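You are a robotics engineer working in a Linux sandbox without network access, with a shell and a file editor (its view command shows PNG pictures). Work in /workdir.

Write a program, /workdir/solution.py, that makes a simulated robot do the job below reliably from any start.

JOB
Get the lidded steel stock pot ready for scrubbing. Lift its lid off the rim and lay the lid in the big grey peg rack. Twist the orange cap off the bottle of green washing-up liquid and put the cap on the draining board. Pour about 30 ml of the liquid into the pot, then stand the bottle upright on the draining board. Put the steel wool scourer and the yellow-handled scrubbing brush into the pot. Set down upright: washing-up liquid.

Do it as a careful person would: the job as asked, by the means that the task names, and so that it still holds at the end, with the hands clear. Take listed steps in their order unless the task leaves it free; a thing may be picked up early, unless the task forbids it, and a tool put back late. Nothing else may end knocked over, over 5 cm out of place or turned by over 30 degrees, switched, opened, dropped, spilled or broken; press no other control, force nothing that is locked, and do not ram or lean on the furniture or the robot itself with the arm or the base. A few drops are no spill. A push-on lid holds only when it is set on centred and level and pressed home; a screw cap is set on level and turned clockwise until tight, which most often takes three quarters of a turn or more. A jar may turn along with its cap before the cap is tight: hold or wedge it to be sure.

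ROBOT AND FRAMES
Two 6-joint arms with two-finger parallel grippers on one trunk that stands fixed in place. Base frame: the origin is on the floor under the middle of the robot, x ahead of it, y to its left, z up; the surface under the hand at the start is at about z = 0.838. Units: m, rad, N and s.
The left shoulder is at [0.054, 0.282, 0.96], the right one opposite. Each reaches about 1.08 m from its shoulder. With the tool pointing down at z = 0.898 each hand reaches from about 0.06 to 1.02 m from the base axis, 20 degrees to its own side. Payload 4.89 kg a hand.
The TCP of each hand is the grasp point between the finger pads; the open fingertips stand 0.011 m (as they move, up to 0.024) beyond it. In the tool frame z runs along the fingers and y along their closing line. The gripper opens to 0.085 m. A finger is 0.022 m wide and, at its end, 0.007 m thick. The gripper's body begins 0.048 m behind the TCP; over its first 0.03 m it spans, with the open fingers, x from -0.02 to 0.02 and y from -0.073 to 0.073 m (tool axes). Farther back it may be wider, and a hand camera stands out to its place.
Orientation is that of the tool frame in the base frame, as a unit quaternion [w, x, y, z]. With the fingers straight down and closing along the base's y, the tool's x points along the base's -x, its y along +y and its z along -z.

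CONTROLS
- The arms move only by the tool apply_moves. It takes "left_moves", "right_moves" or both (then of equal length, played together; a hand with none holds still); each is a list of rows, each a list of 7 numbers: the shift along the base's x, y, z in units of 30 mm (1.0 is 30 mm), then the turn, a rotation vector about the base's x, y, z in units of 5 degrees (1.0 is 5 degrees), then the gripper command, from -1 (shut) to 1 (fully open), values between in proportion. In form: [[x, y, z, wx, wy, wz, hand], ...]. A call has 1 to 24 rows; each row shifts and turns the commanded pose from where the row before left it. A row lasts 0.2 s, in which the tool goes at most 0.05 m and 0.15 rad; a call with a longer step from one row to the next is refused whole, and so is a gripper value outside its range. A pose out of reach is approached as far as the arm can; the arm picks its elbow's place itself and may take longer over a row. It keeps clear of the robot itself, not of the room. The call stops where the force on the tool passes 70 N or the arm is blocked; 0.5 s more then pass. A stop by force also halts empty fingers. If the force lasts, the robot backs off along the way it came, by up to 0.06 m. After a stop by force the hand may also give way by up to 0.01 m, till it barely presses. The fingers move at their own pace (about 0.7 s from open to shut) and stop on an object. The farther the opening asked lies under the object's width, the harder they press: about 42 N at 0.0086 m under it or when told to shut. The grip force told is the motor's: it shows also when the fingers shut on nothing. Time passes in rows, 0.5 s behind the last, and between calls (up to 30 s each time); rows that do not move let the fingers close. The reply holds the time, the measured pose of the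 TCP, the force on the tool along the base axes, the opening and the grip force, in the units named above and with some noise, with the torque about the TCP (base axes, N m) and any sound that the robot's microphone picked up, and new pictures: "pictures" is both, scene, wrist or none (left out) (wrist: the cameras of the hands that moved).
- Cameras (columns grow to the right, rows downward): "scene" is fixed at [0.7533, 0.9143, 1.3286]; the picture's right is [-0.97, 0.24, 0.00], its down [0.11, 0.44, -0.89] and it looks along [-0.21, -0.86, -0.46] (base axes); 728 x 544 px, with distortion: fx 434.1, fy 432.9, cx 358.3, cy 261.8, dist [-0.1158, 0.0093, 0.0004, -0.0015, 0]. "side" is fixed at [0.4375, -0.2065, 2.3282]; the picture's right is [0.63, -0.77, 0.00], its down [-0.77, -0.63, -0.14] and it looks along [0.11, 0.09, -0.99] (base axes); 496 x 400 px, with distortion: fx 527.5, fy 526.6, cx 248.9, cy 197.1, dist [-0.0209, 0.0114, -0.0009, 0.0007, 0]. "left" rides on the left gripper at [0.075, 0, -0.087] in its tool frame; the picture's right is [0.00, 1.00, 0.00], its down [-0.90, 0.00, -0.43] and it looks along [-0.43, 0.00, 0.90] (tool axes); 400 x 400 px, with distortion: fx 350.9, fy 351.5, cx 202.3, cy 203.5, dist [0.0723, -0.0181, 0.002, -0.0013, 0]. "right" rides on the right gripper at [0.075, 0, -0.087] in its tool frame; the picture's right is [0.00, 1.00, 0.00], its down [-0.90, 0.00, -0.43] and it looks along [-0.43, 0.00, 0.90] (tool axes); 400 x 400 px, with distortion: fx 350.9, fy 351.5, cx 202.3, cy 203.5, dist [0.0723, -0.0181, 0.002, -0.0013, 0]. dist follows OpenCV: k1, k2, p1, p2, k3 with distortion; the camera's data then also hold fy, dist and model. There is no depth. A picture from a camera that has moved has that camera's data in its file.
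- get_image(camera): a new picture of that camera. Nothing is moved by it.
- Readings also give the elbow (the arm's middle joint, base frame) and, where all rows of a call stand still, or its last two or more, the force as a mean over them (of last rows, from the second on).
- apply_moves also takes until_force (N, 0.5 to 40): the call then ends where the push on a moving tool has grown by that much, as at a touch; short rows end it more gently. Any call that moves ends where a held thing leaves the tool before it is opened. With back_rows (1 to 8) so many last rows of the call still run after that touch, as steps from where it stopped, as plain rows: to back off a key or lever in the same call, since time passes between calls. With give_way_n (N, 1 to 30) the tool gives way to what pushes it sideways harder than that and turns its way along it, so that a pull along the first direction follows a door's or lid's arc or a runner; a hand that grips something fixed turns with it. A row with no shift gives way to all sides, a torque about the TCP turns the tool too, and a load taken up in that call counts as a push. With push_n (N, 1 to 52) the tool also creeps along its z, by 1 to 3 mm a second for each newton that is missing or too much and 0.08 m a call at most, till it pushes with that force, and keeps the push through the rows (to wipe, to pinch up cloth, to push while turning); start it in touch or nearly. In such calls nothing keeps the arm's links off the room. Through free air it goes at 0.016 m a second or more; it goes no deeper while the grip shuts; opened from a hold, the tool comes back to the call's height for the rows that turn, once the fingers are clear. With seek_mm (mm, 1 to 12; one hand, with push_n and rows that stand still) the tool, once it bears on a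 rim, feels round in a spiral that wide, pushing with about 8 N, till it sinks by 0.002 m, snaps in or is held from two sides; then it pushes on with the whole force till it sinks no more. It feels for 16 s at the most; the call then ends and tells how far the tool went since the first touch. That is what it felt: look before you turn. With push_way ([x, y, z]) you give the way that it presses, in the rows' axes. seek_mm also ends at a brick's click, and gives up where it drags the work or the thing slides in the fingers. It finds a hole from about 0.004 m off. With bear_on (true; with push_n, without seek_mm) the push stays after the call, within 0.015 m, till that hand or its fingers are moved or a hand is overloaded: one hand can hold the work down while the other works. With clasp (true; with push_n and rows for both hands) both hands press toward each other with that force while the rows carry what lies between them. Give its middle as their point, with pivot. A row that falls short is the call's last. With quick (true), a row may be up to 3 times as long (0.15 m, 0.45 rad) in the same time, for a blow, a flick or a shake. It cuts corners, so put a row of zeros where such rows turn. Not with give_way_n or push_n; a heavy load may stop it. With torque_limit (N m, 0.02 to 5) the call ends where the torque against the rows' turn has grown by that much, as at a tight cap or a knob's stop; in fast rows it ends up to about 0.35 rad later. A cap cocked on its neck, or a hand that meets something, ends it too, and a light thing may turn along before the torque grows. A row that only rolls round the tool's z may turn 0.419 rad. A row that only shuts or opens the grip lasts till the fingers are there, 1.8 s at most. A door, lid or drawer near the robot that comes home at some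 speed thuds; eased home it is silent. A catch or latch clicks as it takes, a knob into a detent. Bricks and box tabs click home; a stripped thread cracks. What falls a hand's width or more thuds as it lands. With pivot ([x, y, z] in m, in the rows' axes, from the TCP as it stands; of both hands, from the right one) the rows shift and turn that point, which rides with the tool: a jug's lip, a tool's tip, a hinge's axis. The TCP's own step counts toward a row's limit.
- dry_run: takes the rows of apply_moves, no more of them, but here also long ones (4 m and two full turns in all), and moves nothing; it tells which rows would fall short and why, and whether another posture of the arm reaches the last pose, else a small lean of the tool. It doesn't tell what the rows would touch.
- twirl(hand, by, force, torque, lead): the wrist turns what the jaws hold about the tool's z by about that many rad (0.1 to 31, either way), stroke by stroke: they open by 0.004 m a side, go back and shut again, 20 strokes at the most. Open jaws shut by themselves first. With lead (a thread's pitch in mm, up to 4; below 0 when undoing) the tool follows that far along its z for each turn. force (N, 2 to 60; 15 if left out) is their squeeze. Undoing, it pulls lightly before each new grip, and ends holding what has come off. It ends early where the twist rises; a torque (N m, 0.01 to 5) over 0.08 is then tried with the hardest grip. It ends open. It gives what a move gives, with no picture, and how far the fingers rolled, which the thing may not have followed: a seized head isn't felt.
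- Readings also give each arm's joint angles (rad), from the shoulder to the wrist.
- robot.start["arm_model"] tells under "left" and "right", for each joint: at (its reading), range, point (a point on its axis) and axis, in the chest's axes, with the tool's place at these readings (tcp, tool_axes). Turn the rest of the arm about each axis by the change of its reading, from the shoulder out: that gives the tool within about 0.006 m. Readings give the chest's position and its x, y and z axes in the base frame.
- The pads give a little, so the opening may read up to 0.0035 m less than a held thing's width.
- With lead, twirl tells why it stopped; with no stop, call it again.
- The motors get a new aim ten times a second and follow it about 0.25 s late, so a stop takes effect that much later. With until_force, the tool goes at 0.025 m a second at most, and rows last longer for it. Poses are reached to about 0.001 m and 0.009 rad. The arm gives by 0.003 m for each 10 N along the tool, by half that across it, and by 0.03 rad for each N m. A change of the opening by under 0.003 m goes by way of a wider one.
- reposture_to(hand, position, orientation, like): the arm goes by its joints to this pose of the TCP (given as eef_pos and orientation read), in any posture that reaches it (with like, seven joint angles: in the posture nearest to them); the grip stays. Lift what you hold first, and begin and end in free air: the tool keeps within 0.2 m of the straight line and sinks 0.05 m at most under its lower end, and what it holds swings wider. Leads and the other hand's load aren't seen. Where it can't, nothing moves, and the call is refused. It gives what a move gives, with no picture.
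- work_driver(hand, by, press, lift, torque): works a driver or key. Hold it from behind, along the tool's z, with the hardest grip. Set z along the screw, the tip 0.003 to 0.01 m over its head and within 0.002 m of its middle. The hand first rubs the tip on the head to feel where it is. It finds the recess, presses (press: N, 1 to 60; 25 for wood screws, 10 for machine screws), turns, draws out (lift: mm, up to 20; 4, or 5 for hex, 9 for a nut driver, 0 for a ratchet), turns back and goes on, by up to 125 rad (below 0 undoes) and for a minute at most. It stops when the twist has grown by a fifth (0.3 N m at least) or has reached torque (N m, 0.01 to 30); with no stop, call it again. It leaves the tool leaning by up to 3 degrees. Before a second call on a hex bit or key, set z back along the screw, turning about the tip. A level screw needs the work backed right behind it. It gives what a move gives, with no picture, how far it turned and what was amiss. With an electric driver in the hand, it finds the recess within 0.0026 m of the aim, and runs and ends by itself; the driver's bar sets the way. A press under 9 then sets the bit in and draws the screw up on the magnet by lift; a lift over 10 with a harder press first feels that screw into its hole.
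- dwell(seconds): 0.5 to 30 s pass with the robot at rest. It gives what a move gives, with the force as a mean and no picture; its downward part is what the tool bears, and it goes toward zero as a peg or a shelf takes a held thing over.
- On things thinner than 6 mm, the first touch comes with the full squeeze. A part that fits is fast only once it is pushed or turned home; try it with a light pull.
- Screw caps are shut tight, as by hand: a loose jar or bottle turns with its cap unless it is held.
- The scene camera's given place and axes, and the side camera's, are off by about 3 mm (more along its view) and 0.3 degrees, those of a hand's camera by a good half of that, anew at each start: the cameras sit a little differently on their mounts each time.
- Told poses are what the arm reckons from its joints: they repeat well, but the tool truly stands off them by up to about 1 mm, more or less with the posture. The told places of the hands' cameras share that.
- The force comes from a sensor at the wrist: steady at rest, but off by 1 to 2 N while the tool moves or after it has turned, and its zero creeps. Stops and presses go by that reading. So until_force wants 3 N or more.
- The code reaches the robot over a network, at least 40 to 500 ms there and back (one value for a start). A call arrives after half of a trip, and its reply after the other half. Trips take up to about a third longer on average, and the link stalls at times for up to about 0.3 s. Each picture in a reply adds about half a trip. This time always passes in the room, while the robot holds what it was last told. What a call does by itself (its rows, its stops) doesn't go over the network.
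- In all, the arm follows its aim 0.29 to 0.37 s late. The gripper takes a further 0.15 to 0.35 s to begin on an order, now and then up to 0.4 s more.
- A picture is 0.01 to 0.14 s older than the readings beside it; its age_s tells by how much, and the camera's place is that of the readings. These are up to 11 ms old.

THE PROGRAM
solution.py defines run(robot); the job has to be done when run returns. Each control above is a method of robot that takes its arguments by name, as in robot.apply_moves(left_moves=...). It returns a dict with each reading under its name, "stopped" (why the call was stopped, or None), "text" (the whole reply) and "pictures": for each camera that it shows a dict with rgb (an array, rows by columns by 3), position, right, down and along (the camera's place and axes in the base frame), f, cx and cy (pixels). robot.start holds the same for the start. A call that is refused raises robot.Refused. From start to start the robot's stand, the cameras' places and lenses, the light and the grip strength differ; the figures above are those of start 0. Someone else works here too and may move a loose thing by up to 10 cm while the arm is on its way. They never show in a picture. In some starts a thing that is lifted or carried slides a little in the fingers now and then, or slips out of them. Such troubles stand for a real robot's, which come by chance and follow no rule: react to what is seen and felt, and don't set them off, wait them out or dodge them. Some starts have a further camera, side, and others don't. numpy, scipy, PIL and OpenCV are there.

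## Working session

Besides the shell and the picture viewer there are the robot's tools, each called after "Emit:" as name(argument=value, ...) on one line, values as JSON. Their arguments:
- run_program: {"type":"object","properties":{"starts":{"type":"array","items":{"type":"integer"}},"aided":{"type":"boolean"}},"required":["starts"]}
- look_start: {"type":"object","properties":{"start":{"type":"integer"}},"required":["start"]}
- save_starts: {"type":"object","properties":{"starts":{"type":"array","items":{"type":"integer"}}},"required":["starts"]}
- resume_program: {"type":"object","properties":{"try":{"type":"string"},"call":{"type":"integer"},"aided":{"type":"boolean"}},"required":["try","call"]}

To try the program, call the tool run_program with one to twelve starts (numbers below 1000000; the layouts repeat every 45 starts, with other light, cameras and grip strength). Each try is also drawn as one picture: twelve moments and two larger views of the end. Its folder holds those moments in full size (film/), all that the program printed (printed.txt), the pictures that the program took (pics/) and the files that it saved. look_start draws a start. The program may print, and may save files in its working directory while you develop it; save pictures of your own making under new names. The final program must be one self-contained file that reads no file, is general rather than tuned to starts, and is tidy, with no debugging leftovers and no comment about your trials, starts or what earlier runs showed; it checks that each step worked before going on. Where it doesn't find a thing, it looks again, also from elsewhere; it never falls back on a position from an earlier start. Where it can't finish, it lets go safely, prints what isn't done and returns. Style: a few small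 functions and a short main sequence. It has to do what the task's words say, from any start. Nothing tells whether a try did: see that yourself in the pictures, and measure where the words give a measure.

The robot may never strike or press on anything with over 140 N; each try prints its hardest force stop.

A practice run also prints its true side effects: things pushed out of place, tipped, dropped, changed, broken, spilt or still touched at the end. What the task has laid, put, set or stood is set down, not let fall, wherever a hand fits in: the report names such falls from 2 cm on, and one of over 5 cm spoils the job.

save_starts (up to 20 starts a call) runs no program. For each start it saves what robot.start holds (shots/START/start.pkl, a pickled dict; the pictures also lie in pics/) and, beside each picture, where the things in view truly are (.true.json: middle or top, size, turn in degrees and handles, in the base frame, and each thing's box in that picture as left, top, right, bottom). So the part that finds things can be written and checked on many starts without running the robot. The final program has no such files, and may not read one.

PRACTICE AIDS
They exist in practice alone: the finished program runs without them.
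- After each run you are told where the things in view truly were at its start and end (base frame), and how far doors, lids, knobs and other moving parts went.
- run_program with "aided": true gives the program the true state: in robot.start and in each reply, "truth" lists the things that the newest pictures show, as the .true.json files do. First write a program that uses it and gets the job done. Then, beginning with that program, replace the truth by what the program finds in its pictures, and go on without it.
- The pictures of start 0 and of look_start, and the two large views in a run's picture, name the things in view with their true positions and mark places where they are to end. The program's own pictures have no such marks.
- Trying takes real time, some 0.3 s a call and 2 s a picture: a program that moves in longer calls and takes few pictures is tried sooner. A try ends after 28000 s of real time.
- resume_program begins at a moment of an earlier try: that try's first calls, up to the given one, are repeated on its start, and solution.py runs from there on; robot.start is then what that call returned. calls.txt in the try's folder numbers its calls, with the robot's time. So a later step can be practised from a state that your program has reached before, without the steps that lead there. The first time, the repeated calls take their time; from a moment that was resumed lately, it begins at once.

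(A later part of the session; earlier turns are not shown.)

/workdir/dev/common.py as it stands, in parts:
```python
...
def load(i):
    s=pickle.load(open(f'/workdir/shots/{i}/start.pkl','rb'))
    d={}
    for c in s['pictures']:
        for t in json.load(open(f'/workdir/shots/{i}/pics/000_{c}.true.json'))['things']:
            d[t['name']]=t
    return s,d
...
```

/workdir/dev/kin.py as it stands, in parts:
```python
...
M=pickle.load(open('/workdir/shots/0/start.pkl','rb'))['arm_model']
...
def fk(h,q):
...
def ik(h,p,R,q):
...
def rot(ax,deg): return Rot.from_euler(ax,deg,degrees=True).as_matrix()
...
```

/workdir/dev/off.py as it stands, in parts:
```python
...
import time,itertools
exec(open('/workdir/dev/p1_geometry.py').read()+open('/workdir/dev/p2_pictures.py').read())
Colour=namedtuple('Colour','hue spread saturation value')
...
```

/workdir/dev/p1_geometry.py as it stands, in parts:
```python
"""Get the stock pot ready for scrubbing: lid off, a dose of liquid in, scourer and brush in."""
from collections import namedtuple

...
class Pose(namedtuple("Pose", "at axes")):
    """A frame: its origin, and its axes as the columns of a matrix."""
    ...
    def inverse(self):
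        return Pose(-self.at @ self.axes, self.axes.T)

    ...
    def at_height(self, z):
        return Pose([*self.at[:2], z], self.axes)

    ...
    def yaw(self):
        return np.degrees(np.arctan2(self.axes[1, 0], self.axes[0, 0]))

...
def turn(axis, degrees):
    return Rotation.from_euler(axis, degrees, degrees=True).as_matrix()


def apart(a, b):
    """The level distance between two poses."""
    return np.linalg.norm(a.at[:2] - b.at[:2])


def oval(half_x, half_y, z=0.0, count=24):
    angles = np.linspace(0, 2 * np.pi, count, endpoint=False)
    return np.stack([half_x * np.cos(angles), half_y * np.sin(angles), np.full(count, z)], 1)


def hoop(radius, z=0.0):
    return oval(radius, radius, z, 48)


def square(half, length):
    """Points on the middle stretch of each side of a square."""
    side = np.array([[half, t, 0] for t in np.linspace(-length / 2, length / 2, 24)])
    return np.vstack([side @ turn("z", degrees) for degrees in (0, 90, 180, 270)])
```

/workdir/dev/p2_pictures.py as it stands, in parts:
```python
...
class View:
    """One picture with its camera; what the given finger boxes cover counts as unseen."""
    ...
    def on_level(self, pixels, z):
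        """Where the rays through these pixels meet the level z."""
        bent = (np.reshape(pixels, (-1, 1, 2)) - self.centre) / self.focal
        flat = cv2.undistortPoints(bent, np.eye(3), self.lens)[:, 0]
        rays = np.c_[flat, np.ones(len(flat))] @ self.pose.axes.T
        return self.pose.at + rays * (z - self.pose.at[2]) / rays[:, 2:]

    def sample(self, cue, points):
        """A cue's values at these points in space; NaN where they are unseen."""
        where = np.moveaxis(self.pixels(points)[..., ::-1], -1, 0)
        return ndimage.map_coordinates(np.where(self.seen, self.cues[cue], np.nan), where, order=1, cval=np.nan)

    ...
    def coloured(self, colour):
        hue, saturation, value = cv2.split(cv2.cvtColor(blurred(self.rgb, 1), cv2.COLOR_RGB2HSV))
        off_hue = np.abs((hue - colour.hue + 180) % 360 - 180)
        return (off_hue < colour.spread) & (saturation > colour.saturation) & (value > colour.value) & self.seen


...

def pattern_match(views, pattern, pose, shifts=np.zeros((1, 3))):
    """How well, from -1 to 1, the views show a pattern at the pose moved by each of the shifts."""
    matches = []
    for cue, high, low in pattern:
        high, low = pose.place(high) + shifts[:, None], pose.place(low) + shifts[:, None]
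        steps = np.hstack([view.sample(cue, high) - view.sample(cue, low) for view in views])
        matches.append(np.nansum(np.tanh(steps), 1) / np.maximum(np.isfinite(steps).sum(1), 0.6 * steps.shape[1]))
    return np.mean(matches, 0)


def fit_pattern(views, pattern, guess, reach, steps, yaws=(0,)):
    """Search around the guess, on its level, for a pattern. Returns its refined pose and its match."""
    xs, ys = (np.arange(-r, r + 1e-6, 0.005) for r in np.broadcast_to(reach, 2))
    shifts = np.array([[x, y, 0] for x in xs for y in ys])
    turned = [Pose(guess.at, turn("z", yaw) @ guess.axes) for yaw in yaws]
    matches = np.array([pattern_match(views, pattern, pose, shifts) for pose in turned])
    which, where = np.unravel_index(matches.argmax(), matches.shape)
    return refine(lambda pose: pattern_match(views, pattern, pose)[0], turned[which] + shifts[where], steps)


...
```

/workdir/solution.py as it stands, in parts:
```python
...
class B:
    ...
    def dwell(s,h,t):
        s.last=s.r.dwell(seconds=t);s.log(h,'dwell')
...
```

```bash
cd /workdir/dev; python - <<'E'
s=open('p2_pictures.py').read()
s=s.replace('def pattern_match(views, pattern','def pattern_match(view, pattern').replace('the views show a pattern','the view shows a pattern')
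s=s.replace('steps = np.hstack([view.sample(cue, high) - view.sample(cue, low) for view in views])','steps = view.sample(cue, high) - view.sample(cue, low)')
s=s.replace('def fit_pattern(views,','def fit_pattern(view,').replace('pattern_match(views,','pattern_match(view,')
open('p2_pictures.py','w').write(s)
E
cat > p3_things.py <<'E'


# ---------------------------------------------------------------- the things and how they look

Colour = namedtuple("Colour", "hue spread saturation value")


class Patterned(namedtuple("Patterned", "name pattern least steps yaws", defaults=[(0,)])):
    """A thing known by contrasts: each is a cue, points where it is high and points where it is low."""

    def find(self, view, near, reach):
        pose, match = fit_pattern(view, self.pattern, near, reach, self.steps, self.yaws)
        return pose if match > self.least else None


class Coloured(namedtuple("Coloured", "name colour parts least steps yaws", defaults=[(0,)])):
    """A thing known by its colour and by its shape, which is made of convex parts."""

    def find(self, view, near, reach):
        blobs = ndimage.label(view.coloured(self.colour))[0]
        areas = np.bincount(blobs[blobs > 0])
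        middle = Pose(near.place(np.vstack(self.parts).mean(0)))
        for label in sorted(np.flatnonzero(areas > 100), key=lambda label: -areas[label]):
            mask = blobs == label
            blob = Pose(view.on_level(np.argwhere(mask).mean(0)[::-1], middle.at[2])[0])
            if apart(blob, middle) < reach:
                guesses = [Pose(near.at + blob.at - middle.at, turn("z", yaw) @ near.axes) for yaw in self.yaws]
                fits = [fit_shape(view, mask, self.parts, guess, self.steps) for guess in [near, *guesses]]
                pose, overlap = max(fits, key=lambda fit: fit[1])
                if overlap > self.least:
                    return pose
        return None


def bottle_flanks(low, high, margin):
    """Points just beside the bottle's outline as its narrow side shows it."""
    heights = np.linspace(low, high, 24)
    half = np.interp(heights, [0.153, 0.2], [0.028, 0.011]) + margin
    return np.vstack([np.c_[side * half, 0 * heights, heights] for side in (-1, 1)])


def brush_parts():
    """The brush's back and loop handle, about the middle of the handle, with the nose toward +x."""
    outline = [(-0.071, 0.018), (-0.063, 0.026), (0.056, 0.027), (0.079, 0.017), (0.0915, 0.004)]
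    back = np.array([[x, side * y, z] for x, y in outline for side in (-1, 1) for z in (-0.048, -0.04)])
    bend = [(0.057, -0.04, 0), (0.055, -0.012, 15), (0.052, -0.003, 50), (0.042, 0, 90)]
    rings = [oval(0.01, 0.012, 0, 10) @ turn("y", end * angle).T + [-end * x, 0, z]
             for end in (1, -1) for x, z, angle in bend[::end]]
    return [back] + [np.vstack(pair) for pair in zip(rings, rings[1:])]


POT_DEPTH = 0.186
BRUSH_HEIGHT = 0.075    # from the bristles' ends to the middle of the handle
CAP_HEIGHT = 0.231      # from the bottle's foot to the middle of its cap
MOUTH_HEIGHT = 0.241
ML_PER_METRE = 3570     # what the bottle holds per height of liquid

RACK = Patterned("rack", [("speckle", square(0.21, 0.4), square(0.275, 0.4)),
                          ("shade", square(0.243, 0.45), square(0.251, 0.45)),
                          ("shade", square(0.241, 0.45), square(0.233, 0.45))], 0.45, [0.003, 0.003, 0, 0, 0, 1])
KNOB = Patterned("lid's knob", [("speckle", hoop(0.016), hoop(0.026)),
                                ("speckle", hoop(0.016), hoop(0.06))], 0.55, [0.003, 0.003, 0, 0, 0, 0])
LID = Patterned("lid", [*KNOB.pattern,
                        ("speckle", hoop(0.016), hoop(0.1, -0.045)),
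                        ("shade", hoop(0.1205, -0.054), hoop(0.1245, -0.054)),
                        ("speckle", hoop(0.127, -0.054), hoop(0.112, -0.054))], 0.45, KNOB.steps)
POT_RIM = Patterned("pot's rim", [("shade", hoop(0.12), hoop(0.124)),
                                  ("shade", hoop(0.117), hoop(0.13)),
                                  ("shade", hoop(0.1185), hoop(0.112))], 0.45, [0.003, 0.003, 0, 0, 0, 0])
POT = Patterned("open pot", [*POT_RIM.pattern, ("shade", hoop(0.109, -POT_DEPTH), hoop(0.115, -POT_DEPTH))],
                0.5, [0.003, 0.003, 0.005, 2, 2, 0])
BOTTLE = Patterned("bottle", [("green", bottle_flanks(0.125, 0.2, -0.0015), bottle_flanks(0.125, 0.2, 0.0015)),
                              ("green", bottle_flanks(0.125, 0.2, -0.005), bottle_flanks(0.125, 0.2, 0.005)),
                              ("green", bottle_flanks(0.03, 0.1, -0.012), bottle_flanks(0.03, 0.1, 0.005))],
                   0.5, [0.003, 0.005, 0, 0, 0, 0])
SCOURER = Patterned("scourer", [("speckle", oval(0.047, 0.025), oval(0.065, 0.042)),
                                ("speckle", oval(0.03, 0.015), oval(0.075, 0.052)),
                                ("shade", oval(0.068, 0.045), oval(0.044, 0.023))],
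                    0.62, [0.003, 0.003, 0, 0, 0, 10], range(-90, 90, 30))
CAP = Coloured("cap", Colour(20, 14, 0.5, 0.2), [np.vstack([hoop(0.0165, -0.013), hoop(0.0165, 0.013)])],
               0.6, [0.002, 0.002, 0, 0, 0, 0])
BRUSH = Coloured("brush", Colour(50, 14, 0.35, 0.12), brush_parts(), 0.6, [0.004, 0.004, 0, 0, 0, 8], (-40, 0, 40))
HELD_BRUSH = BRUSH._replace(steps=[0.004, 0.004, 0.004, 8, 8, 8], yaws=())
E
sed -i 's/def oval(half_x, half_y, z=0.0, count=24)/def oval(half_x, half_y, z=0.0, count=48)/; s/return oval(radius, radius, z, 48)/return oval(radius, radius, z)/' p1_geometry.py
cat > p4_arm.py <<'E'


# ---------------------------------------------------------------- the arms

WIDE_OPEN = 0.085
CRUISE_Z = 1.13         # an empty hand passes over everything on the counter
CARRY_Z = 1.2           # and so does a load
DOWN = np.diag([-1.0, 1.0, -1.0])
PEERING = turn("y", 15) @ DOWN                      # the hand's camera looks down
SIDEWAYS = turn("x", -70) @ turn("z", -90) @ DOWN   # nearly level, from the sink toward the rack

Load = namedtuple("Load", "name width opening rest")


class Trouble(Exception):
    """Something did not go as planned."""


class Arm:
    def __init__(self, robot, side, home):
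        self.robot, self.side, self.home = robot, side, home
        self.reply, self.opening, self.load = robot.start, WIDE_OPEN, None

    def reading(self, name):
        return self.reply[f"{self.side}_{name}"]

    @property
    def pose(self):
        return Pose(self.reading("eef_pos"), Rotation.from_quat(np.roll(self.reading("orientation"), -1)).as_matrix())

    def holding(self):
        return self.load is not None and 0.6 < self.reading("finger_gap") / self.load.width < 1.2

    def look(self):
        gap = self.reading("finger_gap")
        tip = 0.026 - 0.15 * gap
        profile = [(-0.002, tip), (0.012, tip), (0.04, -0.03), (-0.008, -0.03)]
        fingers = [self.pose.place([[x, side * (gap / 2 + y), z] for x in (-0.013, 0.013) for y, z in profile])
                   for side in (-1, 1)]
        return View(self.robot.get_image(camera=self.side)["pictures"][self.side], fingers)

    def play(self, steps, **options):
        """Play steps of shift (m) and turn (degrees). Returns why the robot stopped early, or None."""
        units, grip = np.repeat([0.03, 5], 3), 2 * self.opening / WIDE_OPEN - 1
        rows = [[*(step / units).tolist(), grip] for step in steps]
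        for first in range(0, len(rows), 24):
            self.reply = self.robot.apply_moves(**{f"{self.side}_moves": rows[first:first + 24]}, **options)
            if self.reply["stopped"]:
                break
        if self.load and not self.holding():
            raise Trouble(f"the {self.load.name} is not in the fingers")
        return self.reply["stopped"]

    def steps_to(self, goal, pace):
        shift = goal.at - self.pose.at
        spin = Rotation.from_matrix(goal.axes @ self.pose.axes.T).as_rotvec(degrees=True)
        count = int(max(np.linalg.norm(shift) / pace, np.linalg.norm(spin) / 8)) + 1
        return [np.r_[shift, spin] / count] * count

    def expect(self, goal, slack):
        if np.linalg.norm(goal.at - self.pose.at) > slack:
            raise Trouble(f"the {self.side} hand fell short: {self.reply['stopped'] or 'out of reach'}")

    def move(self, *way, pace=0.04):
        for goal in way:
            self.play(self.steps_to(goal, pace))
            self.expect(goal, 0.02)

    def travel(self, goal, height=CRUISE_Z):
        """Move up, across and down again."""
        ends = [self.pose, goal] if apart(self.pose, goal) > 0.03 else []
        self.move(*[end.at_height(height) for end in ends if end.at[2] < height], goal)

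    def feel(self, goal, force=5):
        """Move slowly, up to the first touch. Returns whether there was one."""
        return bool(self.play(self.steps_to(goal, 0.004), until_force=force))

    def reach(self, goal, force=5):
        self.feel(goal, force)
        self.expect(goal, 0.008)

    def touch(self, goal, force=5, slack=0.035):
        """Feel toward the goal and a little beyond, until the hand or its load bears on something there."""
        way = goal.at - self.pose.at
        if not self.feel(goal + way / np.linalg.norm(way) * slack, force):
            raise Trouble(f"the {self.side} hand felt nothing under it")
        self.expect(goal, slack)

    def open(self, opening):
        self.opening, self.load = opening, None
        self.play(np.zeros((2, 6)))

    def grasp(self, name, width, rest=None):
        """Shut on a thing. In trouble it goes to the rest pose, by default back where it was taken."""
        self.load, self.opening = Load(name, width, self.opening, rest or self.pose), 0
        self.play(np.zeros((3, 6)))

    def release(self, opening=None, back=0.1):
        self.open(opening or self.load.opening)
        self.move(self.pose.back(back), pace=0.025)

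    def put_down(self, goal, height):
        self.travel(goal + [0, 0, 0.04], height)
        self.touch(goal)

    def withdraw(self):
        """Set down what is still held, let go and move clear."""
        self.reply = self.robot.dwell(seconds=1)
        if self.holding() and np.linalg.norm(self.pose.at - self.load.rest.at) > 0.003:
            with tolerating(self.robot):
                self.put_down(self.load.rest, CARRY_Z)
        if self.load:
            self.open(self.load.opening)
        self.feel(self.pose.back(0.09), 15)
        self.travel(self.home)


@contextmanager
def tolerating(robot):
    try:
        yield
    except (Trouble, robot.Refused) as trouble:
        print(f"Trouble: {trouble}")
E
sed -i 's/^from collections import namedtuple/from collections import namedtuple\nfrom contextlib import contextmanager/' p1_geometry.py
cat > p5_job.py <<'E'


# ---------------------------------------------------------------- finding things

BOARD_Z = 0.84
RACK_RIM_Z = BOARD_Z + 0.102
PEGS_Z = BOARD_Z + 0.085
POT_RIM_Z = BOARD_Z - 0.094
KNOB_HEIGHT = 0.054

# Parts of the sink unit, and places to put things, measured from the middle of the rack.
SINK = (-0.02, 0.64)
FREE_BOARD = (0, 0.326)
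LID_PLACE = (-0.024, 0.1035)
CAP_PLACE = (-0.176, 0.326)
BRUSH_PLACE = (-0.193, 0.146)


class Job:
    """The arms, and what has been seen so far."""

    def __init__(self, robot):
        self.robot = robot
        self.left = Arm(robot, "left", Pose([0.5, 0.34, 1.22], turn("y", 10) @ DOWN))
        self.right = Arm(robot, "right", Pose([0.32, -0.33, 1.2], DOWN))
        self.rack = self.pot = self.bottle = self.first_level = None
        self.poured = 0.0

    def spot(self, place, z, axes=np.eye(3)):
        return Pose(self.rack.place([*place, 0]), axes).at_height(z)


def locate(arm, thing, near, reach, lookout):
    """Look for a thing from the lookout and, if need be, from around it."""
    for shift in ([0, 0, 0], [-0.08, 0, 0.02], [0.06, 0.05, 0.02], [-0.03, -0.05, 0.04]):
        arm.travel(lookout + shift)
        found = thing.find(arm.look(), near, reach)
        if found:
            return found
    raise Trouble(f"the {thing.name} is not to be seen")


def close_in(arm, thing, pose, hover):
    """Hover by a thing until it is seen where it is expected; it may have been moved meanwhile."""
    for _ in range(4):
        arm.move(hover(pose))
        pose, expected = thing.find(arm.look(), pose, 0.12), pose
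        if pose is None:
            break
        if apart(pose, expected) < 0.015:
            return pose
    raise Trouble(f"the {thing.name} is not where it was")


def above(height, axes):
    return lambda pose: Pose(pose.at + [0, 0, height], axes)


def find_pot(job):
    near = job.pot or job.spot(SINK, POT_RIM_Z)
    job.pot = locate(job.left, POT, near, 0.14, above(0.25, PEERING)(near))
    if apart(job.pot, near) > 0.03:
        job.pot = close_in(job.left, POT, job.pot, above(0.25, PEERING))


def confirm_pot(job):
    """With a full hand before the hand's camera, the fixed camera tells whether the pot has stayed."""
    rim = POT_RIM.find(View(job.robot.get_image(camera="scene")["pictures"]["scene"]), job.pot, 0.12)
    if rim and apart(rim, job.pot) > 0.025:
        raise Trouble("the pot has been moved")


def is_in_pot(job, thing, height, yaw):
    floor = job.pot @ Pose([0, 0, height - POT_DEPTH], turn("z", yaw))
    return apart(locate(job.left, thing, floor, 0.08, above(0.25, PEERING)(job.pot)), floor) < 0.09


# ---------------------------------------------------------------- the rack and the lid

def find_rack(job):
    job.left.move(job.left.home)
    lookout = Pose([0.45, -0.12, 1.33], turn("y", 10) @ DOWN)
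    job.rack = locate(job.right, RACK, Pose([0.62, -0.25, RACK_RIM_Z]), 0.2, lookout)
    job.right.move(job.right.home)


def lay_lid(job):
    left, goal = job.left, job.spot(LID_PLACE, PEGS_Z + KNOB_HEIGHT + 0.006, DOWN)
    lid = locate(left, LID, job.spot(SINK, POT_RIM_Z + KNOB_HEIGHT), 0.16, left.home)
    lid = close_in(left, LID, lid, above(0.21, PEERING))
    knob = close_in(left, KNOB, lid, above(0.055, DOWN))
    left.touch(above(-0.02, DOWN)(knob))
    left.move(left.pose + [0, 0, 0.017])
    left.grasp("lid", 0.041)
    left.move(left.pose + [0, 0, 0.04], pace=0.015)
    left.move(left.pose.at_height(1.1), job.spot((-0.15, 0.45), CARRY_Z, DOWN),
              (goal + [-0.13, 0.02, 0]).at_height(CARRY_Z), goal + [-0.06, 0.005, 0.135], goal + [0, 0, 0.045])
    left.touch(goal)
    for _ in range(4):      # a lid that hangs askew levels out as it is pressed down
        height = left.pose.at[2]
        left.feel(left.pose + [0, 0, -0.03], 10)
        if left.pose.at[2] > height - 0.002:
            break
    left.release(back=0.05)
    left.move(goal + [-0.08, 0.01, 0.15])


def lid_is_in_rack(job):
    place = job.spot(LID_PLACE, PEGS_Z + KNOB_HEIGHT)
    return apart(locate(job.left, LID, place, 0.1, above(0.18, DOWN)(place + [-0.12, 0.01, 0])), place) < 0.05


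# ---------------------------------------------------------------- the bottle

DOSE_ML = 30
READY_TILT, POURING_TILT = 70, 98   # degrees: the liquid stays below the neck, and runs freely
FLOW_ML_PER_S = 35
TIPPING_S = 1.0                     # of a tip down and up again, so long nothing runs


def beside(bottle):
    return Pose(bottle.at + [0, 0.15, 0.145], SIDEWAYS)


def liquid_level(view, bottle):
    """The height in the bottle at which its near wall turns from dark to light."""
    heights = np.arange(0.03, 0.15, 0.0001)
    wall = bottle.place([[[x, 0.04, z] for x in np.linspace(-0.012, 0.012, 13)] for z in heights])
    rise = ndimage.gaussian_filter1d(np.median(view.sample("shade", wall), axis=1), 8, order=1)
    return heights[np.nan_to_num(rise).argmax()]


def inspect_bottle(job):
    """Find the bottle standing upright on the board, and read how much has left it."""
    near = job.bottle or job.spot(FREE_BOARD, BOARD_Z)
    job.bottle = close_in(job.left, BOTTLE, locate(job.left, BOTTLE, near, (0.2, 0.06), beside(near)), beside)
    level = liquid_level(job.left.look(), job.bottle)
    job.first_level = job.first_level or level
    job.poured = (job.first_level - level) * ML_PER_METRE


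def take_bottle(job):
    inspect_bottle(job)
    grip = Pose(job.bottle.at + [0, 0.004, 0.082], SIDEWAYS)
    job.left.move(grip + [0, 0.07, 0])
    job.left.reach(grip, 4)
    job.left.grasp("bottle", 0.054)


def leave_bottle(job):
    job.left.release(back=0.08)
    job.left.move(beside(job.bottle))


def unscrew(arm, rest):
    """Twist the cap between the fingers off, lift it clear and unwind the wrist."""
    wrist = arm.reading("joint angles")[-1]
    arm.reply = arm.robot.twirl(hand=arm.side, by=-20, force=30, torque=2.0, lead=-3)
    if "come off" not in arm.reply["text"]:
        raise Trouble("the cap did not come off")
    arm.grasp("cap", 0.032, rest)
    arm.reach(arm.pose.back(0.045), 10)
    third = Pose(axes=turn("z", np.degrees(wrist - arm.reading("joint angles")[-1]) / 3))
    for _ in range(3):
        arm.move(arm.pose @ third)


def remove_cap(job):
    right, goal = job.right, job.spot(CAP_PLACE, BOARD_Z + 0.022, DOWN)
    take_bottle(job)
    hover = above(0.07, DOWN)
    cap = job.bottle + [0, 0, CAP_HEIGHT]
    cap = close_in(right, CAP, locate(right, CAP, cap, 0.05, hover(cap)), hover)
    right.open(0.05)
    right.reach(above(0.007, DOWN)(cap))
    unscrew(right, goal)
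    right.put_down(goal, CRUISE_Z)
    right.release()
    leave_bottle(job)


def cap_is_on_board(job):
    place = job.spot(CAP_PLACE, BOARD_Z + 0.013)
    locate(job.right, CAP, place, 0.05, above(0.11, DOWN)(place))
    job.right.travel(job.right.home)
    return True


def tip(arm, mouth, ml):
    """Tip the bottle about its mouth and back in one call, so that no delay can lengthen the pour."""
    duration = TIPPING_S + ml / FLOW_ML_PER_S
    times = np.arange(-0.6, duration + 0.2, 0.2)
    tilts = np.clip(40 * np.minimum(times, duration - times), 0, POURING_TILT - READY_TILT)
    arm.play(np.outer(np.diff(tilts), [0, 0, 0, 0, 1, 0]), pivot=(mouth - arm.pose.at).tolist())


def pour(job):
    left = job.left
    find_pot(job)
    take_bottle(job)
    stand, mouth = left.pose, job.pot.at + [-0.03, 0, 0.24]
    hand = (job.bottle + [0, 0, MOUTH_HEIGHT]).inverse() @ stand
    upright = Pose(job.pot.at, SIDEWAYS).at_height(stand.at[2] + 0.08)
    left.move(stand + [0, 0, 0.04], pace=0.015)
    confirm_pot(job)
    left.move(upright, Pose(mouth, turn("y", READY_TILT)) @ hand)
    tip(left, mouth, DOSE_ML - job.poured)
    left.move(upright, stand + [0, 0, 0.05])
    left.touch(stand + [0, 0, 0.015])
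    leave_bottle(job)


def dose_is_poured(job):
    inspect_bottle(job)
    print(f"The bottle's level shows {job.poured:.0f} ml poured.")
    return job.poured > 0.83 * DOSE_ML


# ---------------------------------------------------------------- the scourer and the brush

SIDE_GRIP = Pose(axes=turn("x", 60) @ DOWN).back(0.005)     # on the brush's handle, under the wall basket
TOP_GRIP = Pose([0, 0, -0.002], DOWN)


def foot_offset(arm, grip):
    """How far, in tool axes, the held brush's foot has strayed from where the grip would have it."""
    expected = arm.pose @ grip.inverse()
    seen = HELD_BRUSH.find(arm.look(), expected, 0.1) or expected
    foot = [0, 0, -BRUSH_HEIGHT]
    return (seen.place(foot) - expected.place(foot)) @ arm.pose.axes


def fetch_brush(job):
    """The right hand alone reaches the brush and the left alone the pot: stand the brush between them."""
    right = job.right
    goal = job.spot(BRUSH_PLACE, PEGS_Z + BRUSH_HEIGHT, turn("z", -90)) @ SIDE_GRIP
    right.open(0.045)
    brush = locate(right, BRUSH, job.spot((0, 0), PEGS_Z + BRUSH_HEIGHT, turn("z", -90)), 0.3,
                   job.spot((-0.08, -0.06), 1.17, turn("y", -30) @ turn("z", -90) @ DOWN))
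    for distance in (0.125, 0.06):
        brush = close_in(right, BRUSH, brush, lambda pose: (pose @ SIDE_GRIP).back(distance))
    right.reach(brush @ SIDE_GRIP, 4)
    right.grasp("brush", 0.024, goal)
    lifted = right.pose + [-0.06, 0, 0.035]
    right.move(right.pose + [-0.012, 0, 0.012], lifted, pace=0.012)
    right.move(Pose([goal.at[0], *lifted.at[1:]], goal.axes), goal + [0, 0, 0.035], pace=0.03)
    footed = goal + -goal.axes @ foot_offset(right, SIDE_GRIP)
    right.move(footed + [0, 0, 0.025])
    right.touch(footed, 4)
    right.open(0.034)       # a brush that has rolled in the fingers is guided upright before it is left
    right.feel(goal)
    right.open(0.045)
    right.reach(goal.back(0.05))
    right.move(goal.back(0.08))


def brush_is_fetched(job):
    place = job.spot(BRUSH_PLACE, PEGS_Z + BRUSH_HEIGHT, turn("z", -90))
    locate(job.right, BRUSH, place, 0.1, (place @ SIDE_GRIP).back(0.08))
    job.right.travel(job.right.home)
    return True


def lower_into_pot(job, yaw, hand, opening):
    """Set the load down on the pot's floor; the hand's pose is given on that floor, turned by the yaw."""
    left, axis = job.left, job.pot.axes[:, 2]
    goal = job.pot @ Pose([0, 0, -POT_DEPTH], turn("z", yaw)) @ hand
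    confirm_pot(job)
    left.move(goal + 0.42 * axis, goal + (POT_DEPTH + 0.03) * axis)
    left.touch(goal)
    left.release(opening, back=0.04)
    left.move(left.pose + 0.22 * axis)


def put_scourer(job):
    left, lean = job.left, turn("x", -8)    # the lean keeps the open fingers off the rack

    def grip(scourer):
        return Pose(scourer.at + [0, -0.002, 0.009], lean @ turn("z", (scourer.yaw + 90) % 180 - 90) @ DOWN)

    find_pot(job)
    left.open(WIDE_OPEN)
    board = job.spot(FREE_BOARD, BOARD_Z + 0.017)
    scourer = locate(left, SCOURER, board, (0.24, 0.05), Pose(board.at + [0.12, 0.12, 0.27], lean @ DOWN))
    left.travel(grip(scourer).back(0.2))
    for distance in (0.11, 0.05):
        scourer = close_in(left, SCOURER, scourer, lambda pose: grip(pose).back(distance))
    left.reach(grip(scourer))
    left.grasp("scourer", 0.064)
    left.move(left.pose.back(0.1), left.pose + [-0.02, 0.17, 0.13], pace=0.025)
    lower_into_pot(job, 90, Pose([0.012, -0.042, 0.026], turn("x", -12) @ turn("y", 5) @ DOWN), 0.076)


def put_brush(job):
    left, place = job.left, job.spot(BRUSH_PLACE, PEGS_Z + BRUSH_HEIGHT, turn("z", -90))
    find_pot(job)
    left.open(0.06)
    brush = locate(left, BRUSH, place, 0.15, (place @ TOP_GRIP).back(0.135))
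    brush = close_in(left, BRUSH, brush, lambda pose: (pose @ TOP_GRIP).back(0.045))
    left.reach(brush @ TOP_GRIP, 4)
    left.grasp("brush", 0.024)
    left.move(left.pose.back(0.04), pace=0.015)
    left.move(left.pose.at_height(CARRY_Z), job.spot((-0.13, 0.48), CARRY_Z, left.pose.axes))
    hand = Pose([0.006, -0.032, BRUSH_HEIGHT + 0.005], turn("y", 5) @ DOWN)
    lower_into_pot(job, -90, hand, 0.045)


# ---------------------------------------------------------------- the job

STEPS = [
    ("find the rack", find_rack, lambda job: job.rack is not None),
    ("lay the lid in the rack", lay_lid, lid_is_in_rack),
    ("twist the cap off and put it on the draining board", remove_cap, cap_is_on_board),
    ("pour the liquid and stand the bottle on the draining board", pour, dose_is_poured),
    ("bring the brush within reach", fetch_brush, brush_is_fetched),
    ("put the scourer into the pot", put_scourer, lambda job: is_in_pot(job, SCOURER, 0.017, 90)),
    ("put the brush into the pot", put_brush, lambda job: is_in_pot(job, BRUSH, BRUSH_HEIGHT, -90)),
]


def achieve(job, step, is_done):
    """Try a step a few times, until it is seen to have worked."""
    for _ in range(4):
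        with tolerating(job.robot):
            step(job)
            if is_done(job):
                return True
        for arm in (job.right, job.left):
            with tolerating(job.robot):
                arm.withdraw()
    return False


def run(robot):
    job = Job(robot)
    for index, (_, step, is_done) in enumerate(STEPS):
        if not achieve(job, step, is_done):
            print("Not done:", "; ".join(name for name, _, _ in STEPS[index:]))
            return
    print("The pot is ready for scrubbing.")
E
cat > wrap.py <<'E'


# ================= dev wrapper
import time, traceback
np.set_printoptions(precision=4,suppress=True,linewidth=200)
_log=open('log.txt','w',buffering=1);_W={};_S={'n':0,'clock':0,'t0':time.time()}
def log(*a): print(f"[{_S['n']} {_S['clock']:.1f}]",*a,file=_log)
def _truth(r):
    for t in r.get('truth',[]):
        if not all(k in t for k in('centre','yaw','tilt')): continue
        o=_W.get(t['name'])
        if not o or np.linalg.norm(np.subtract(o['centre'],t['centre']))>.0025 or abs(o['yaw']-t['yaw'])>1.5 or abs(o['tilt']-t['tilt'])>1.5:
            log('  TRUE',t['name'],t['centre'],t['yaw'],t['tilt']);_W[t['name']]=t
class _Proxy:
    def __init__(s,r): s.r=r;s.start=r.start;s.Refused=r.Refused;_truth(r.start)
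    def __getattr__(s,k):
        def call(**kw):
            r=getattr(s.r,k)(**kw);_S['n']+=1;_S['clock']=r.get('clock') or _S['clock'];_truth(r)
            if k!='get_image':
                h='right' if 'right_moves' in kw or kw.get('hand')=='right' else 'left'
                extra=[x for x in r['text'].split('\n') if not x.startswith(('left','right','chest','clock','stopped'))]
                log('mv' if k=='apply_moves' else k,h[0],r[h+'_eef_pos'],'F',r[h+'_wrist_force'],'gap',r[h+'_finger_gap'],('STOP '+r['stopped'][:150]) if r['stopped'] else '',('NOTE '+' | '.join(extra)[:300]) if extra else '')
            return r
        return call
_best=[]
def _wrapfit(f):
    def g(*a,**k):
        r=f(*a,**k);_best.append(r);return r
    return g
fit_pattern,fit_shape=_wrapfit(fit_pattern),_wrapfit(fit_shape)
def _wrapfind(f):
    def g(self,view,near,reach):
        _best.clear();t=time.process_time();r=f(self,view,near,reach)
        p,m=max(_best,key=lambda x:x[1]) if _best else (near,-1)
        log('FIND',self.name,'ok' if r else 'MISS',f'{m:.2f}',p.at,f'yaw {p.yaw:.1f} tilt {p.tilt:.1f} cpu {time.process_time()-t:.1f}');return r
    return g
Patterned.find,Coloured.find=_wrapfind(Patterned.find),_wrapfind(Coloured.find)
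_ll=liquid_level
def liquid_level(v,b):
    r=_ll(v,b);log('LEVEL',round(r,4));return r
_ti=Trouble.__init__
def _tinit(s,m): _ti(s,m);log('TROUBLE',m)
Trouble.__init__=_tinit
_ach=achieve
def achieve(job,step,done):
    log('=====',step.__name__,'real',round(time.time()-_S['t0']));return _ach(job,step,done)
_run=run
def run(robot):
    try: _run(_Proxy(robot))
    finally: log('===== end real',round(time.time()-_S['t0']))
E
cat > dry.py <<'E'
READY_TILT=20
def tip(arm,mouth,ml): _S['dry']=30
_ll2=liquid_level
def liquid_level(v,b): return _ll2(v,b)-_S.get('dry',0)/ML_PER_METRE
_mv=Arm.move
def _move(self,*way,**k):
    if self.load and self.load.name=='bottle' and len(way)==2 and not _S.get('dry'): way=way[:1]
    return _mv(self,*way,**k)
Arm.move=_move
E
cat > mk.sh <<'E'
#!/bin/bash
cd /workdir/dev; cat p1_geometry.py p2_pictures.py p3_things.py p4_arm.py p5_job.py "$@" > ../solution.py; python -m py_compile ../solution.py; wc -l ../solution.py
E
chmod +x mk.sh; ./mk.sh wrap.py dry.py; python -m pyflakes ../solution.py 2>&1 | head
cat > k1.py <<'E'
from kin import *
S=rot('z',-90)@DOWN;H=rot('x',-70)@S;G=rot('y',-60)@S;PE=rot('y',15)@DOWN
def seq(h,q,L):
    for n,p,R in L:
        P,Q,_,_=fk(h,q);rv=Rot.from_matrix(R@Q.T).as_rotvec();w=9;dq=0;N=int(max(np.linalg.norm(p-P)/.04,np.linalg.norm(rv)/.14))+1;lo=9;E=0
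        for s in np.linspace(0,1,N+1)[1:]:
            q0=q;q,e=ik(h,P+s*(p-P),Rot.from_rotvec(s*rv).as_matrix()@Q,q);w=min(w,abs(np.sin(q[5])));dq=max(dq,np.abs(q-q0).max());E=max(E,e)
        pts=fk(h,q)[2];r=np.array(M[h]['range'])
        print(h[0],n,np.round(q[[0,1,3,4,5,6]],1),'OK' if np.all(q>=r[:,0])&np.all(q<=r[:,1])&(E<1e-3) else 'BAD',f'sin5 {w:.2f} dq {dq:.2f} w1',np.round(pts[4],2))
for dy in (0,.1):
    D=np.array([0,dy,0]);print(dy)
    m=H.T@[0,-.004,.159];R70=rot('y',70)@H;R98=rot('y',98)@H;mo=D+[.57,.3145,.986]
    seq('left',np.array([0.047,-0.101,0,1.461,1.36,1.571,0.047]),[('home',np.array([.5,.34,1.22]),rot('y',10)@DOWN),('lidchk',D+[.49,-.2,1.16],DOWN),('H hi',D+[.634,.16,1.13],H),('H',D+[.634,.16,.985],H),('H hi',D+[.634,.16,1.13],H),('pot',D+[.6,.32,1.13],PE),('H hi',D+[.634,.16,1.13],H),('up',D+[.6,.3145,1.0],H),('70',mo-R70@m,R70),('98',mo-R98@m,R98),('up',D+[.6,.3145,1.0],H),('pot',D+[.6,.32,1.13],PE),('sc',D+[.78,.18,1.0],DOWN),('in',D+[.63,.32,1.0],rot('z',90)@rot('x',-12)@rot('y',5)@DOWN),('in',D+[.65,.33,.585],rot('z',90)@rot('x',-12)@rot('y',5)@DOWN),('pot',D+[.6,.32,1.13],PE),('br',D+[.441,-.17,1.2],S)])
    seq('right',np.array([0.44,-0.131,0,1.279,1.147,1.571,0.44]),[('home',np.array([.32,-.33,1.2]),DOWN),('look',D+[.554,-.376,1.17],rot('y',-30)@S),('g',D+[.76,-.407,1.],G),('via',D+[.437,-.407,1.035],G),('goal',D+[.437,-.17,1.0],G),('back',D+[.368,-.17,1.04],G),('up',D+[.368,-.17,1.13],G),('home',np.array([.32,-.33,1.2]),DOWN)])
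E
python k1.py
```

```text
778 ../solution.py
python3.13: No module named pyflakes
0
l home [-0.1 -0.   1.4  1.2  1.6 -0.1] OK sin5 1.00 dq 0.10 w1 [0.43 0.45 1.48]
l lidchk [0.8 0.7 0.6 1.3 1.6 0.8] OK sin5 1.00 dq 0.16 w1 [ 0.51 -0.04  1.4 ]
l H hi [-0.2  0.2  1.6  1.4  0.4 -2.1] OK sin5 0.38 dq 0.42 w1 [0.52 0.5  1.26]
l H [-0.2  0.4  1.8  1.8  0.4 -2.1] OK sin5 0.38 dq 0.09 w1 [0.52 0.5  1.11]
l H hi [-0.2  0.2  1.6  1.4  0.4 -2.1] OK sin5 0.38 dq 0.09 w1 [0.52 0.5  1.26]
l pot [-0.1  0.3  1.3  1.3  1.6 -0.1] OK sin5 0.43 dq 0.25 w1 [0.56 0.44 1.39]
l H hi [-0.2  0.2  1.6  1.4  0.4 -2.1] OK sin5 0.38 dq 0.25 w1 [0.52 0.5  1.26]
l up [-0.5  0.3  1.8  1.2  0.6 -2.5] OK sin5 0.40 dq 0.11 w1 [0.49 0.63 1.16]
l 70 [-0.6  0.4  2.   1.   0.9 -1.8] OK sin5 0.58 dq 0.09 w1 [0.42 0.64 1.06]
l 98 [-0.6  0.4  2.   0.7  0.9 -1.5] OK sin5 0.80 dq 0.08 w1 [0.43 0.66 1.1 ]
l up [-0.5  0.3  1.8  1.2  0.6 -2.5] OK sin5 0.54 dq 0.09 w1 [0.49 0.63 1.16]
l pot [-0.1  0.3  1.3  1.3  1.6 -0.1] OK sin5 0.55 dq 0.24 w1 [0.56 0.44 1.39]
l sc [0.1 0.7 1.1 1.7 1.6 0.1] OK sin5 1.00 dq 0.07 w1 [0.7  0.32 1.24]
l in [-0.1  0.1  1.9  2.2  1.5  1.5] OK sin5 0.99 dq 0.11 w1 [0.47 0.46 1.22]
l in [-0.1  1.   2.   3.2  1.5  1.5] OK sin5 0.99 dq 0.10 w1 [0.49 0.47 0.8 ]
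l pot [-0.1  0.3  1.3  1.3  1.6 -0.1] OK sin5 0.99 dq 0.15 w1 [0.56 0.44 1.39]
l br [ 0.8  0.5  0.7  1.3  1.6 -0.8] OK sin5 1.00 dq 0.11 w1 [ 0.46 -0.01  1.44]
r home [-0.2 -0.6  1.8  1.2  1.6 -0.2] OK sin5 1.00 dq 0.14 w1 [ 0.2  -0.44  1.44]
r look [-0.2 -0.3  2.   2.2  1.4  1.4] OK sin5 0.98 dq 0.15 w1 [ 0.32 -0.48  1.33]
r g [-0.3  0.4  2.   3.5  1.4  1.4] OK sin5 0.98 dq 0.20 w1 [ 0.47 -0.52  1.04]
r via [-0.8 -0.9  2.8  2.8  0.9  1.1] OK sin5 0.76 dq 0.44 w1 [ 0.09 -0.44  1.08]
r goal [0.5 0.1 2.6 3.6 2.  1.8] OK sin5 0.89 dq 0.33 w1 [ 0.24 -0.31  1.04]
r back [ 0.7 -0.2  2.6  3.4  2.1  2. ] OK sin5 0.84 dq 0.15 w1 [ 0.19 -0.31  1.08]
r up [ 0.7 -0.4  2.5  3.   2.1  2. ] OK sin5 0.84 dq 0.14 w1 [ 0.19 -0.31  1.17]
r home [-0.2 -0.6  1.8  1.2  1.6 -0.2] OK sin5 0.92 dq 0.20 w1 [ 0.2  -0.44  1.44]
0.1
l home [-0.1 -0.   1.4  1.2  1.6 -0.1] OK sin5 1.00 dq 0.10 w1 [0.43 0.45 1.48]
l lidchk [0.7 0.4 1.  1.4 1.6 0.7] OK sin5 1.00 dq 0.08 w1 [0.49 0.06 1.4 ]
l H hi [-0.4  0.3  1.5  1.   0.5 -2.4] OK sin5 0.46 dq 0.36 w1 [0.52 0.58 1.28]
l H [-0.4  0.4  1.8  1.4  0.5 -2.4] OK sin5 0.47 dq 0.09 w1 [0.52 0.58 1.14]
l H hi [-0.4  0.3  1.5  1.   0.5 -2.4] OK sin5 0.47 dq 0.09 w1 [0.52 0.58 1.28]
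l pot [-0.2  0.2  1.3  1.3  1.6 -0.2] OK sin5 0.50 dq 0.24 w1 [0.54 0.52 1.39]
l H hi [-0.4  0.3  1.5  1.   0.5 -2.4] OK sin5 0.47 dq 0.24 w1 [0.52 0.58 1.28]
l up [-0.6  0.4  1.6  1.   0.7 -2.7] OK sin5 0.50 dq 0.07 w1 [0.48 0.71 1.17]
l 70 [-0.8  0.5  1.9  0.9  1.1 -1.8] OK sin5 0.68 dq 0.10 w1 [0.4  0.73 1.06]
l 98 [-0.8  0.4  1.8  0.6  1.1 -1.5] OK sin5 0.89 dq 0.09 w1 [0.41 0.74 1.1 ]
l up [-0.6  0.4  1.6  1.   0.7 -2.7] OK sin5 0.65 dq 0.10 w1 [0.48 0.71 1.17]
l pot [-0.2  0.2  1.3  1.3  1.6 -0.2] OK sin5 0.64 dq 0.21 w1 [0.54 0.52 1.39]
l sc [0.  0.6 1.2 1.8 1.6 0. ] OK sin5 1.00 dq 0.07 w1 [0.68 0.41 1.24]
l in [-0.3  0.1  1.9  2.2  1.4  1.3] OK sin5 0.99 dq 0.11 w1 [0.45 0.53 1.22]
l in [-0.3  1.   2.   3.1  1.4  1.3] OK sin5 0.99 dq 0.10 w1 [0.47 0.54 0.8 ]
l pot [-0.2  0.2  1.3  1.3  1.6 -0.2] OK sin5 0.99 dq 0.15 w1 [0.54 0.52 1.39]
l br [ 0.7  0.3  1.1  1.4  1.6 -0.9] OK sin5 1.00 dq 0.08 w1 [0.45 0.09 1.44]
r home [-0.2 -0.6  1.8  1.2  1.6 -0.2] OK sin5 1.00 dq 0.14 w1 [ 0.2  -0.44  1.44]
r look [ 0.  -0.2  1.9  2.2  1.6  1.6] OK sin5 0.99 dq 0.16 w1 [ 0.35 -0.41  1.33]
r g [-0.   0.5  2.   3.5  1.5  1.5] OK sin5 1.00 dq 0.20 w1 [ 0.49 -0.43  1.03]
r via [-0.1 -0.4  2.8  3.4  1.5  1.5] OK sin5 0.99 dq 0.18 w1 [ 0.16 -0.43  1.07]
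r goal [0.8 0.2 2.4 3.5 2.2 2. ] OK sin5 0.80 dq 0.24 w1 [ 0.27 -0.2   1.04]
r back [0.9 0.  2.4 3.2 2.3 2.2] OK sin5 0.73 dq 0.13 w1 [ 0.22 -0.2   1.09]
r up [ 0.9 -0.2  2.3  2.9  2.3  2.2] OK sin5 0.73 dq 0.11 w1 [ 0.22 -0.2   1.18]
r home [-0.2 -0.6  1.8  1.2  1.6 -0.2] OK sin5 0.81 dq 0.20 w1 [ 0.2  -0.44  1.44]
```

```bash
cd /workdir/dev; python - <<'E'
s=open('p5_job.py').read()
s=s.replace("lifted = right.pose + [-0.06, 0, 0.035]","lifted = right.pose + [-0.07, 0, 0.04]")
s=s.replace("right.move(Pose([goal.at[0], *lifted.at[1:]], goal.axes), goal + [0, 0, 0.035], pace=0.03)","right.move(Pose([goal.at[0] + 0.1, *lifted.at[1:]], goal.axes), goal + [0, 0, 0.04], pace=0.03)")
open('p5_job.py','w').write(s)
E
./mk.sh wrap.py dry.py
```

```text
778 ../solution.py
```

Emit:
run_program(starts=[1,2,3], aided=true)

```text
start 1: the program ran to its end; ended at 497 s after 231 calls; force stops 0; side effects: none; picture: runs/011_start1/film.png
truly, at the start (base frame, m): stock pot lid middle [0.596, 0.413, 0.768], turned -90.0 degrees; grey peg rack top [0.634, -0.216, 0.852], turned -90.0 degrees; washing-up liquid middle [0.63, 0.11, 0.96], turned -90.0 degrees; stock pot middle [0.604, 0.417, 0.65], turned 0.0 degrees; draining board top [0.64, -0.15, 0.84], turned -90.0 degrees; steel wool scourer middle [0.8, 0.11, 0.854], turned 0.0 degrees; scrubbing brush middle [0.76, -0.317, 0.967], turned -90.0 degrees; lid middle [0.63, 0.11, 1.071], turned -90.0 degrees; grey peg rack middle [0.634, -0.216, 0.891], turned -90.0 degrees
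truly, at the end (base frame, m): stock pot lid middle [0.592, -0.101, 0.955], turned -89.0 degrees; grey peg rack top [0.618, -0.212, 0.852], turned -89.0 degrees; washing-up liquid middle [0.63, 0.111, 0.96], turned -94.0 degrees; stock pot middle [0.604, 0.417, 0.65], turned 0.0 degrees; draining board top [0.64, -0.15, 0.84], turned -90.0 degrees; steel wool scourer middle [0.646, 0.42, 0.576], turned 96.0 degrees; scrubbing brush middle [0.458, -0.077, 0.942], turned -90.0 degrees; lid middle [0.453, 0.112, 0.853], turned 90.0 degrees
truly, parts that move: swing spout turns from 0 (shut) to 125 (open) degrees: 0 at the start, 0 to 0 on the way, 0 at the end; soap button slides from 0 (shut) to 12 (open) mm: -0 at the start, -0 to -0 on the way, -0 at the end; spout tap lever turns from 0 (shut) to 100 (open) degrees: 0 at the start, 0 to 0 on the way, 0 at the end; cold tap lever turns from 0 (shut) to 100 (open) degrees: 100 at the start, 100 to 100 on the way, 100 at the end; sink lamp switch turns from -5 (shut) to 5 (open) degrees: 5 at the start, 5 to 5 on the way, 5 at the end; soap dispenser lid turns from 0 (shut) to 80 (open) degrees: -0 at the start, -0 to -0 on the way, -0 at the end
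The bottle's level shows 30 ml poured.
Trouble: the brush is not in the fingers
Trouble: the brush is not where it was
Trouble: the brush is not where it was
Trouble: the brush is not where it was
Not done: put the brush into the pot

start 2: the program ran to its end; ended at 421 s after 221 calls; force stops 0; side effects: none; picture: runs/011_start2/film.png
truly, at the start (base frame, m): stock pot lid middle [0.596, 0.363, 0.768], turned -90.0 degrees; grey peg rack top [0.634, -0.266, 0.852], turned -90.0 degrees; washing-up liquid middle [0.63, 0.06, 0.96], turned -90.0 degrees; stock pot middle [0.604, 0.367, 0.65], turned 0.0 degrees; draining board top [0.64, -0.2, 0.84], turned -90.0 degrees; steel wool scourer middle [0.8, 0.06, 0.854], turned 0.0 degrees; scrubbing brush middle [0.76, -0.367, 0.967], turned -90.0 degrees; lid middle [0.63, 0.06, 1.071], turned -90.0 degrees
truly, at the end (base frame, m): stock pot lid middle [0.613, -0.162, 0.955], turned -90.0 degrees; grey peg rack top [0.634, -0.266, 0.852], turned -90.0 degrees; washing-up liquid middle [0.63, 0.061, 0.96], turned -92.0 degrees; stock pot middle [0.607, 0.368, 0.65], turned 1.0 degrees; draining board top [0.64, -0.2, 0.84], turned -90.0 degrees; steel wool scourer middle [0.656, 0.376, 0.577], turned 90.0 degrees; stock pot top [0.612, 0.37, 0.559], turned 1.0 degrees; scrubbing brush middle [0.47, -0.131, 0.951], turned -92.0 degrees; swing spout middle [0.927, 0.458, 1.15], turned to 0.0 degrees (shut 0.0, open 125.0)
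truly, parts that move: swing spout turns from 0 (shut) to 125 (open) degrees: 0 at the start, 0 to 0 on the way, 0 at the end; soap button slides from 0 (shut) to 12 (open) mm: -0 at the start, -0 to -0 on the way, -0 at the end; spout tap lever turns from 0 (shut) to 100 (open) degrees: 0 at the start, 0 to 0 on the way, 0 at the end; cold tap lever turns from 0 (shut) to 100 (open) degrees: 100 at the start, 100 to 100 on the way, 100 at the end; sink lamp switch turns from -5 (shut) to 5 (open) degrees: 5 at the start, 5 to 5 on the way, 5 at the end; soap dispenser lid turns from 0 (shut) to 80 (open) degrees: -0 at the start, -0 to -0 on the way, -0 at the end
The bottle's level shows 30 ml poured.
Trouble: the left hand fell short: stopped in row 2 (left hand): the arm was blocked (forearm on something outside); the commanded pose is now the measured one
Trouble: the scourer is not to be seen
Trouble: the scourer is not to be seen
Trouble: the scourer is not to be seen
Not done: put the scourer into the pot; put the brush into the pot

start 3: the program ran to its end; ended at 399 s after 175 calls; force stops 0; side effects: none; picture: runs/011_start3/film.png
truly, at the start (base frame, m): stock pot lid middle [0.596, 0.313, 0.768], turned -90.0 degrees; grey peg rack top [0.634, -0.316, 0.852], turned -90.0 degrees; washing-up liquid middle [0.63, 0.01, 0.96], turned -90.0 degrees; stock pot middle [0.604, 0.317, 0.65], turned 0.0 degrees; draining board top [0.64, -0.25, 0.84], turned -90.0 degrees; steel wool scourer middle [0.8, 0.01, 0.854], turned 0.0 degrees; scrubbing brush middle [0.76, -0.417, 0.967], turned -90.0 degrees; lid middle [0.63, 0.01, 1.071], turned -90.0 degrees
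truly, at the end (base frame, m): stock pot lid middle [0.611, -0.205, 0.955], turned -90.0 degrees; washing-up liquid middle [0.633, 0.01, 0.96], turned -86.0 degrees; stock pot middle [0.604, 0.317, 0.65], turned 0.0 degrees; draining board top [0.64, -0.25, 0.84], turned -90.0 degrees; steel wool scourer middle [0.8, 0.01, 0.854], turned 0.0 degrees; scrubbing brush middle [0.476, -0.176, 0.942], turned -91.0 degrees; swing spout middle [0.927, 0.408, 1.15], turned to 0.0 degrees (shut 0.0, open 125.0)
truly, parts that move: swing spout turns from 0 (shut) to 125 (open) degrees: 0 at the start, 0 to 0 on the way, 0 at the end; dishwasher drain key slides from 0 (shut) to 2 (open) mm: -0 at the start, -0 to -0 on the way, -0 at the end; dishwasher cycle key slides from 0 (shut) to 2 (open) mm: -0 at the start, -0 to -0 on the way, -0 at the end; soap button slides from 0 (shut) to 12 (open) mm: -0 at the start, -0 to -0 on the way, -0 at the end; spout tap lever turns from 0 (shut) to 100 (open) degrees: 0 at the start, 0 to 0 on the way, 0 at the end; cold tap lever turns from 0 (shut) to 100 (open) degrees: 100 at the start, 100 to 100 on the way, 100 at the end; dishwasher power key slides from 0 (shut) to 2 (open) mm: -0 at the start, -0 to -0 on the way, -0 at the end; sink lamp switch turns from -5 (shut) to 5 (open) degrees: 5 at the start, 5 to 5 on the way, 5 at the end
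The bottle's level shows 30 ml poured.
Trouble: the brush is not to be seen
Trouble: the brush is not to be seen
Trouble: the brush is not to be seen
Trouble: the brush is not to be seen
Not done: bring the brush within reach; put the scourer into the pot; put the brush into the pot
```

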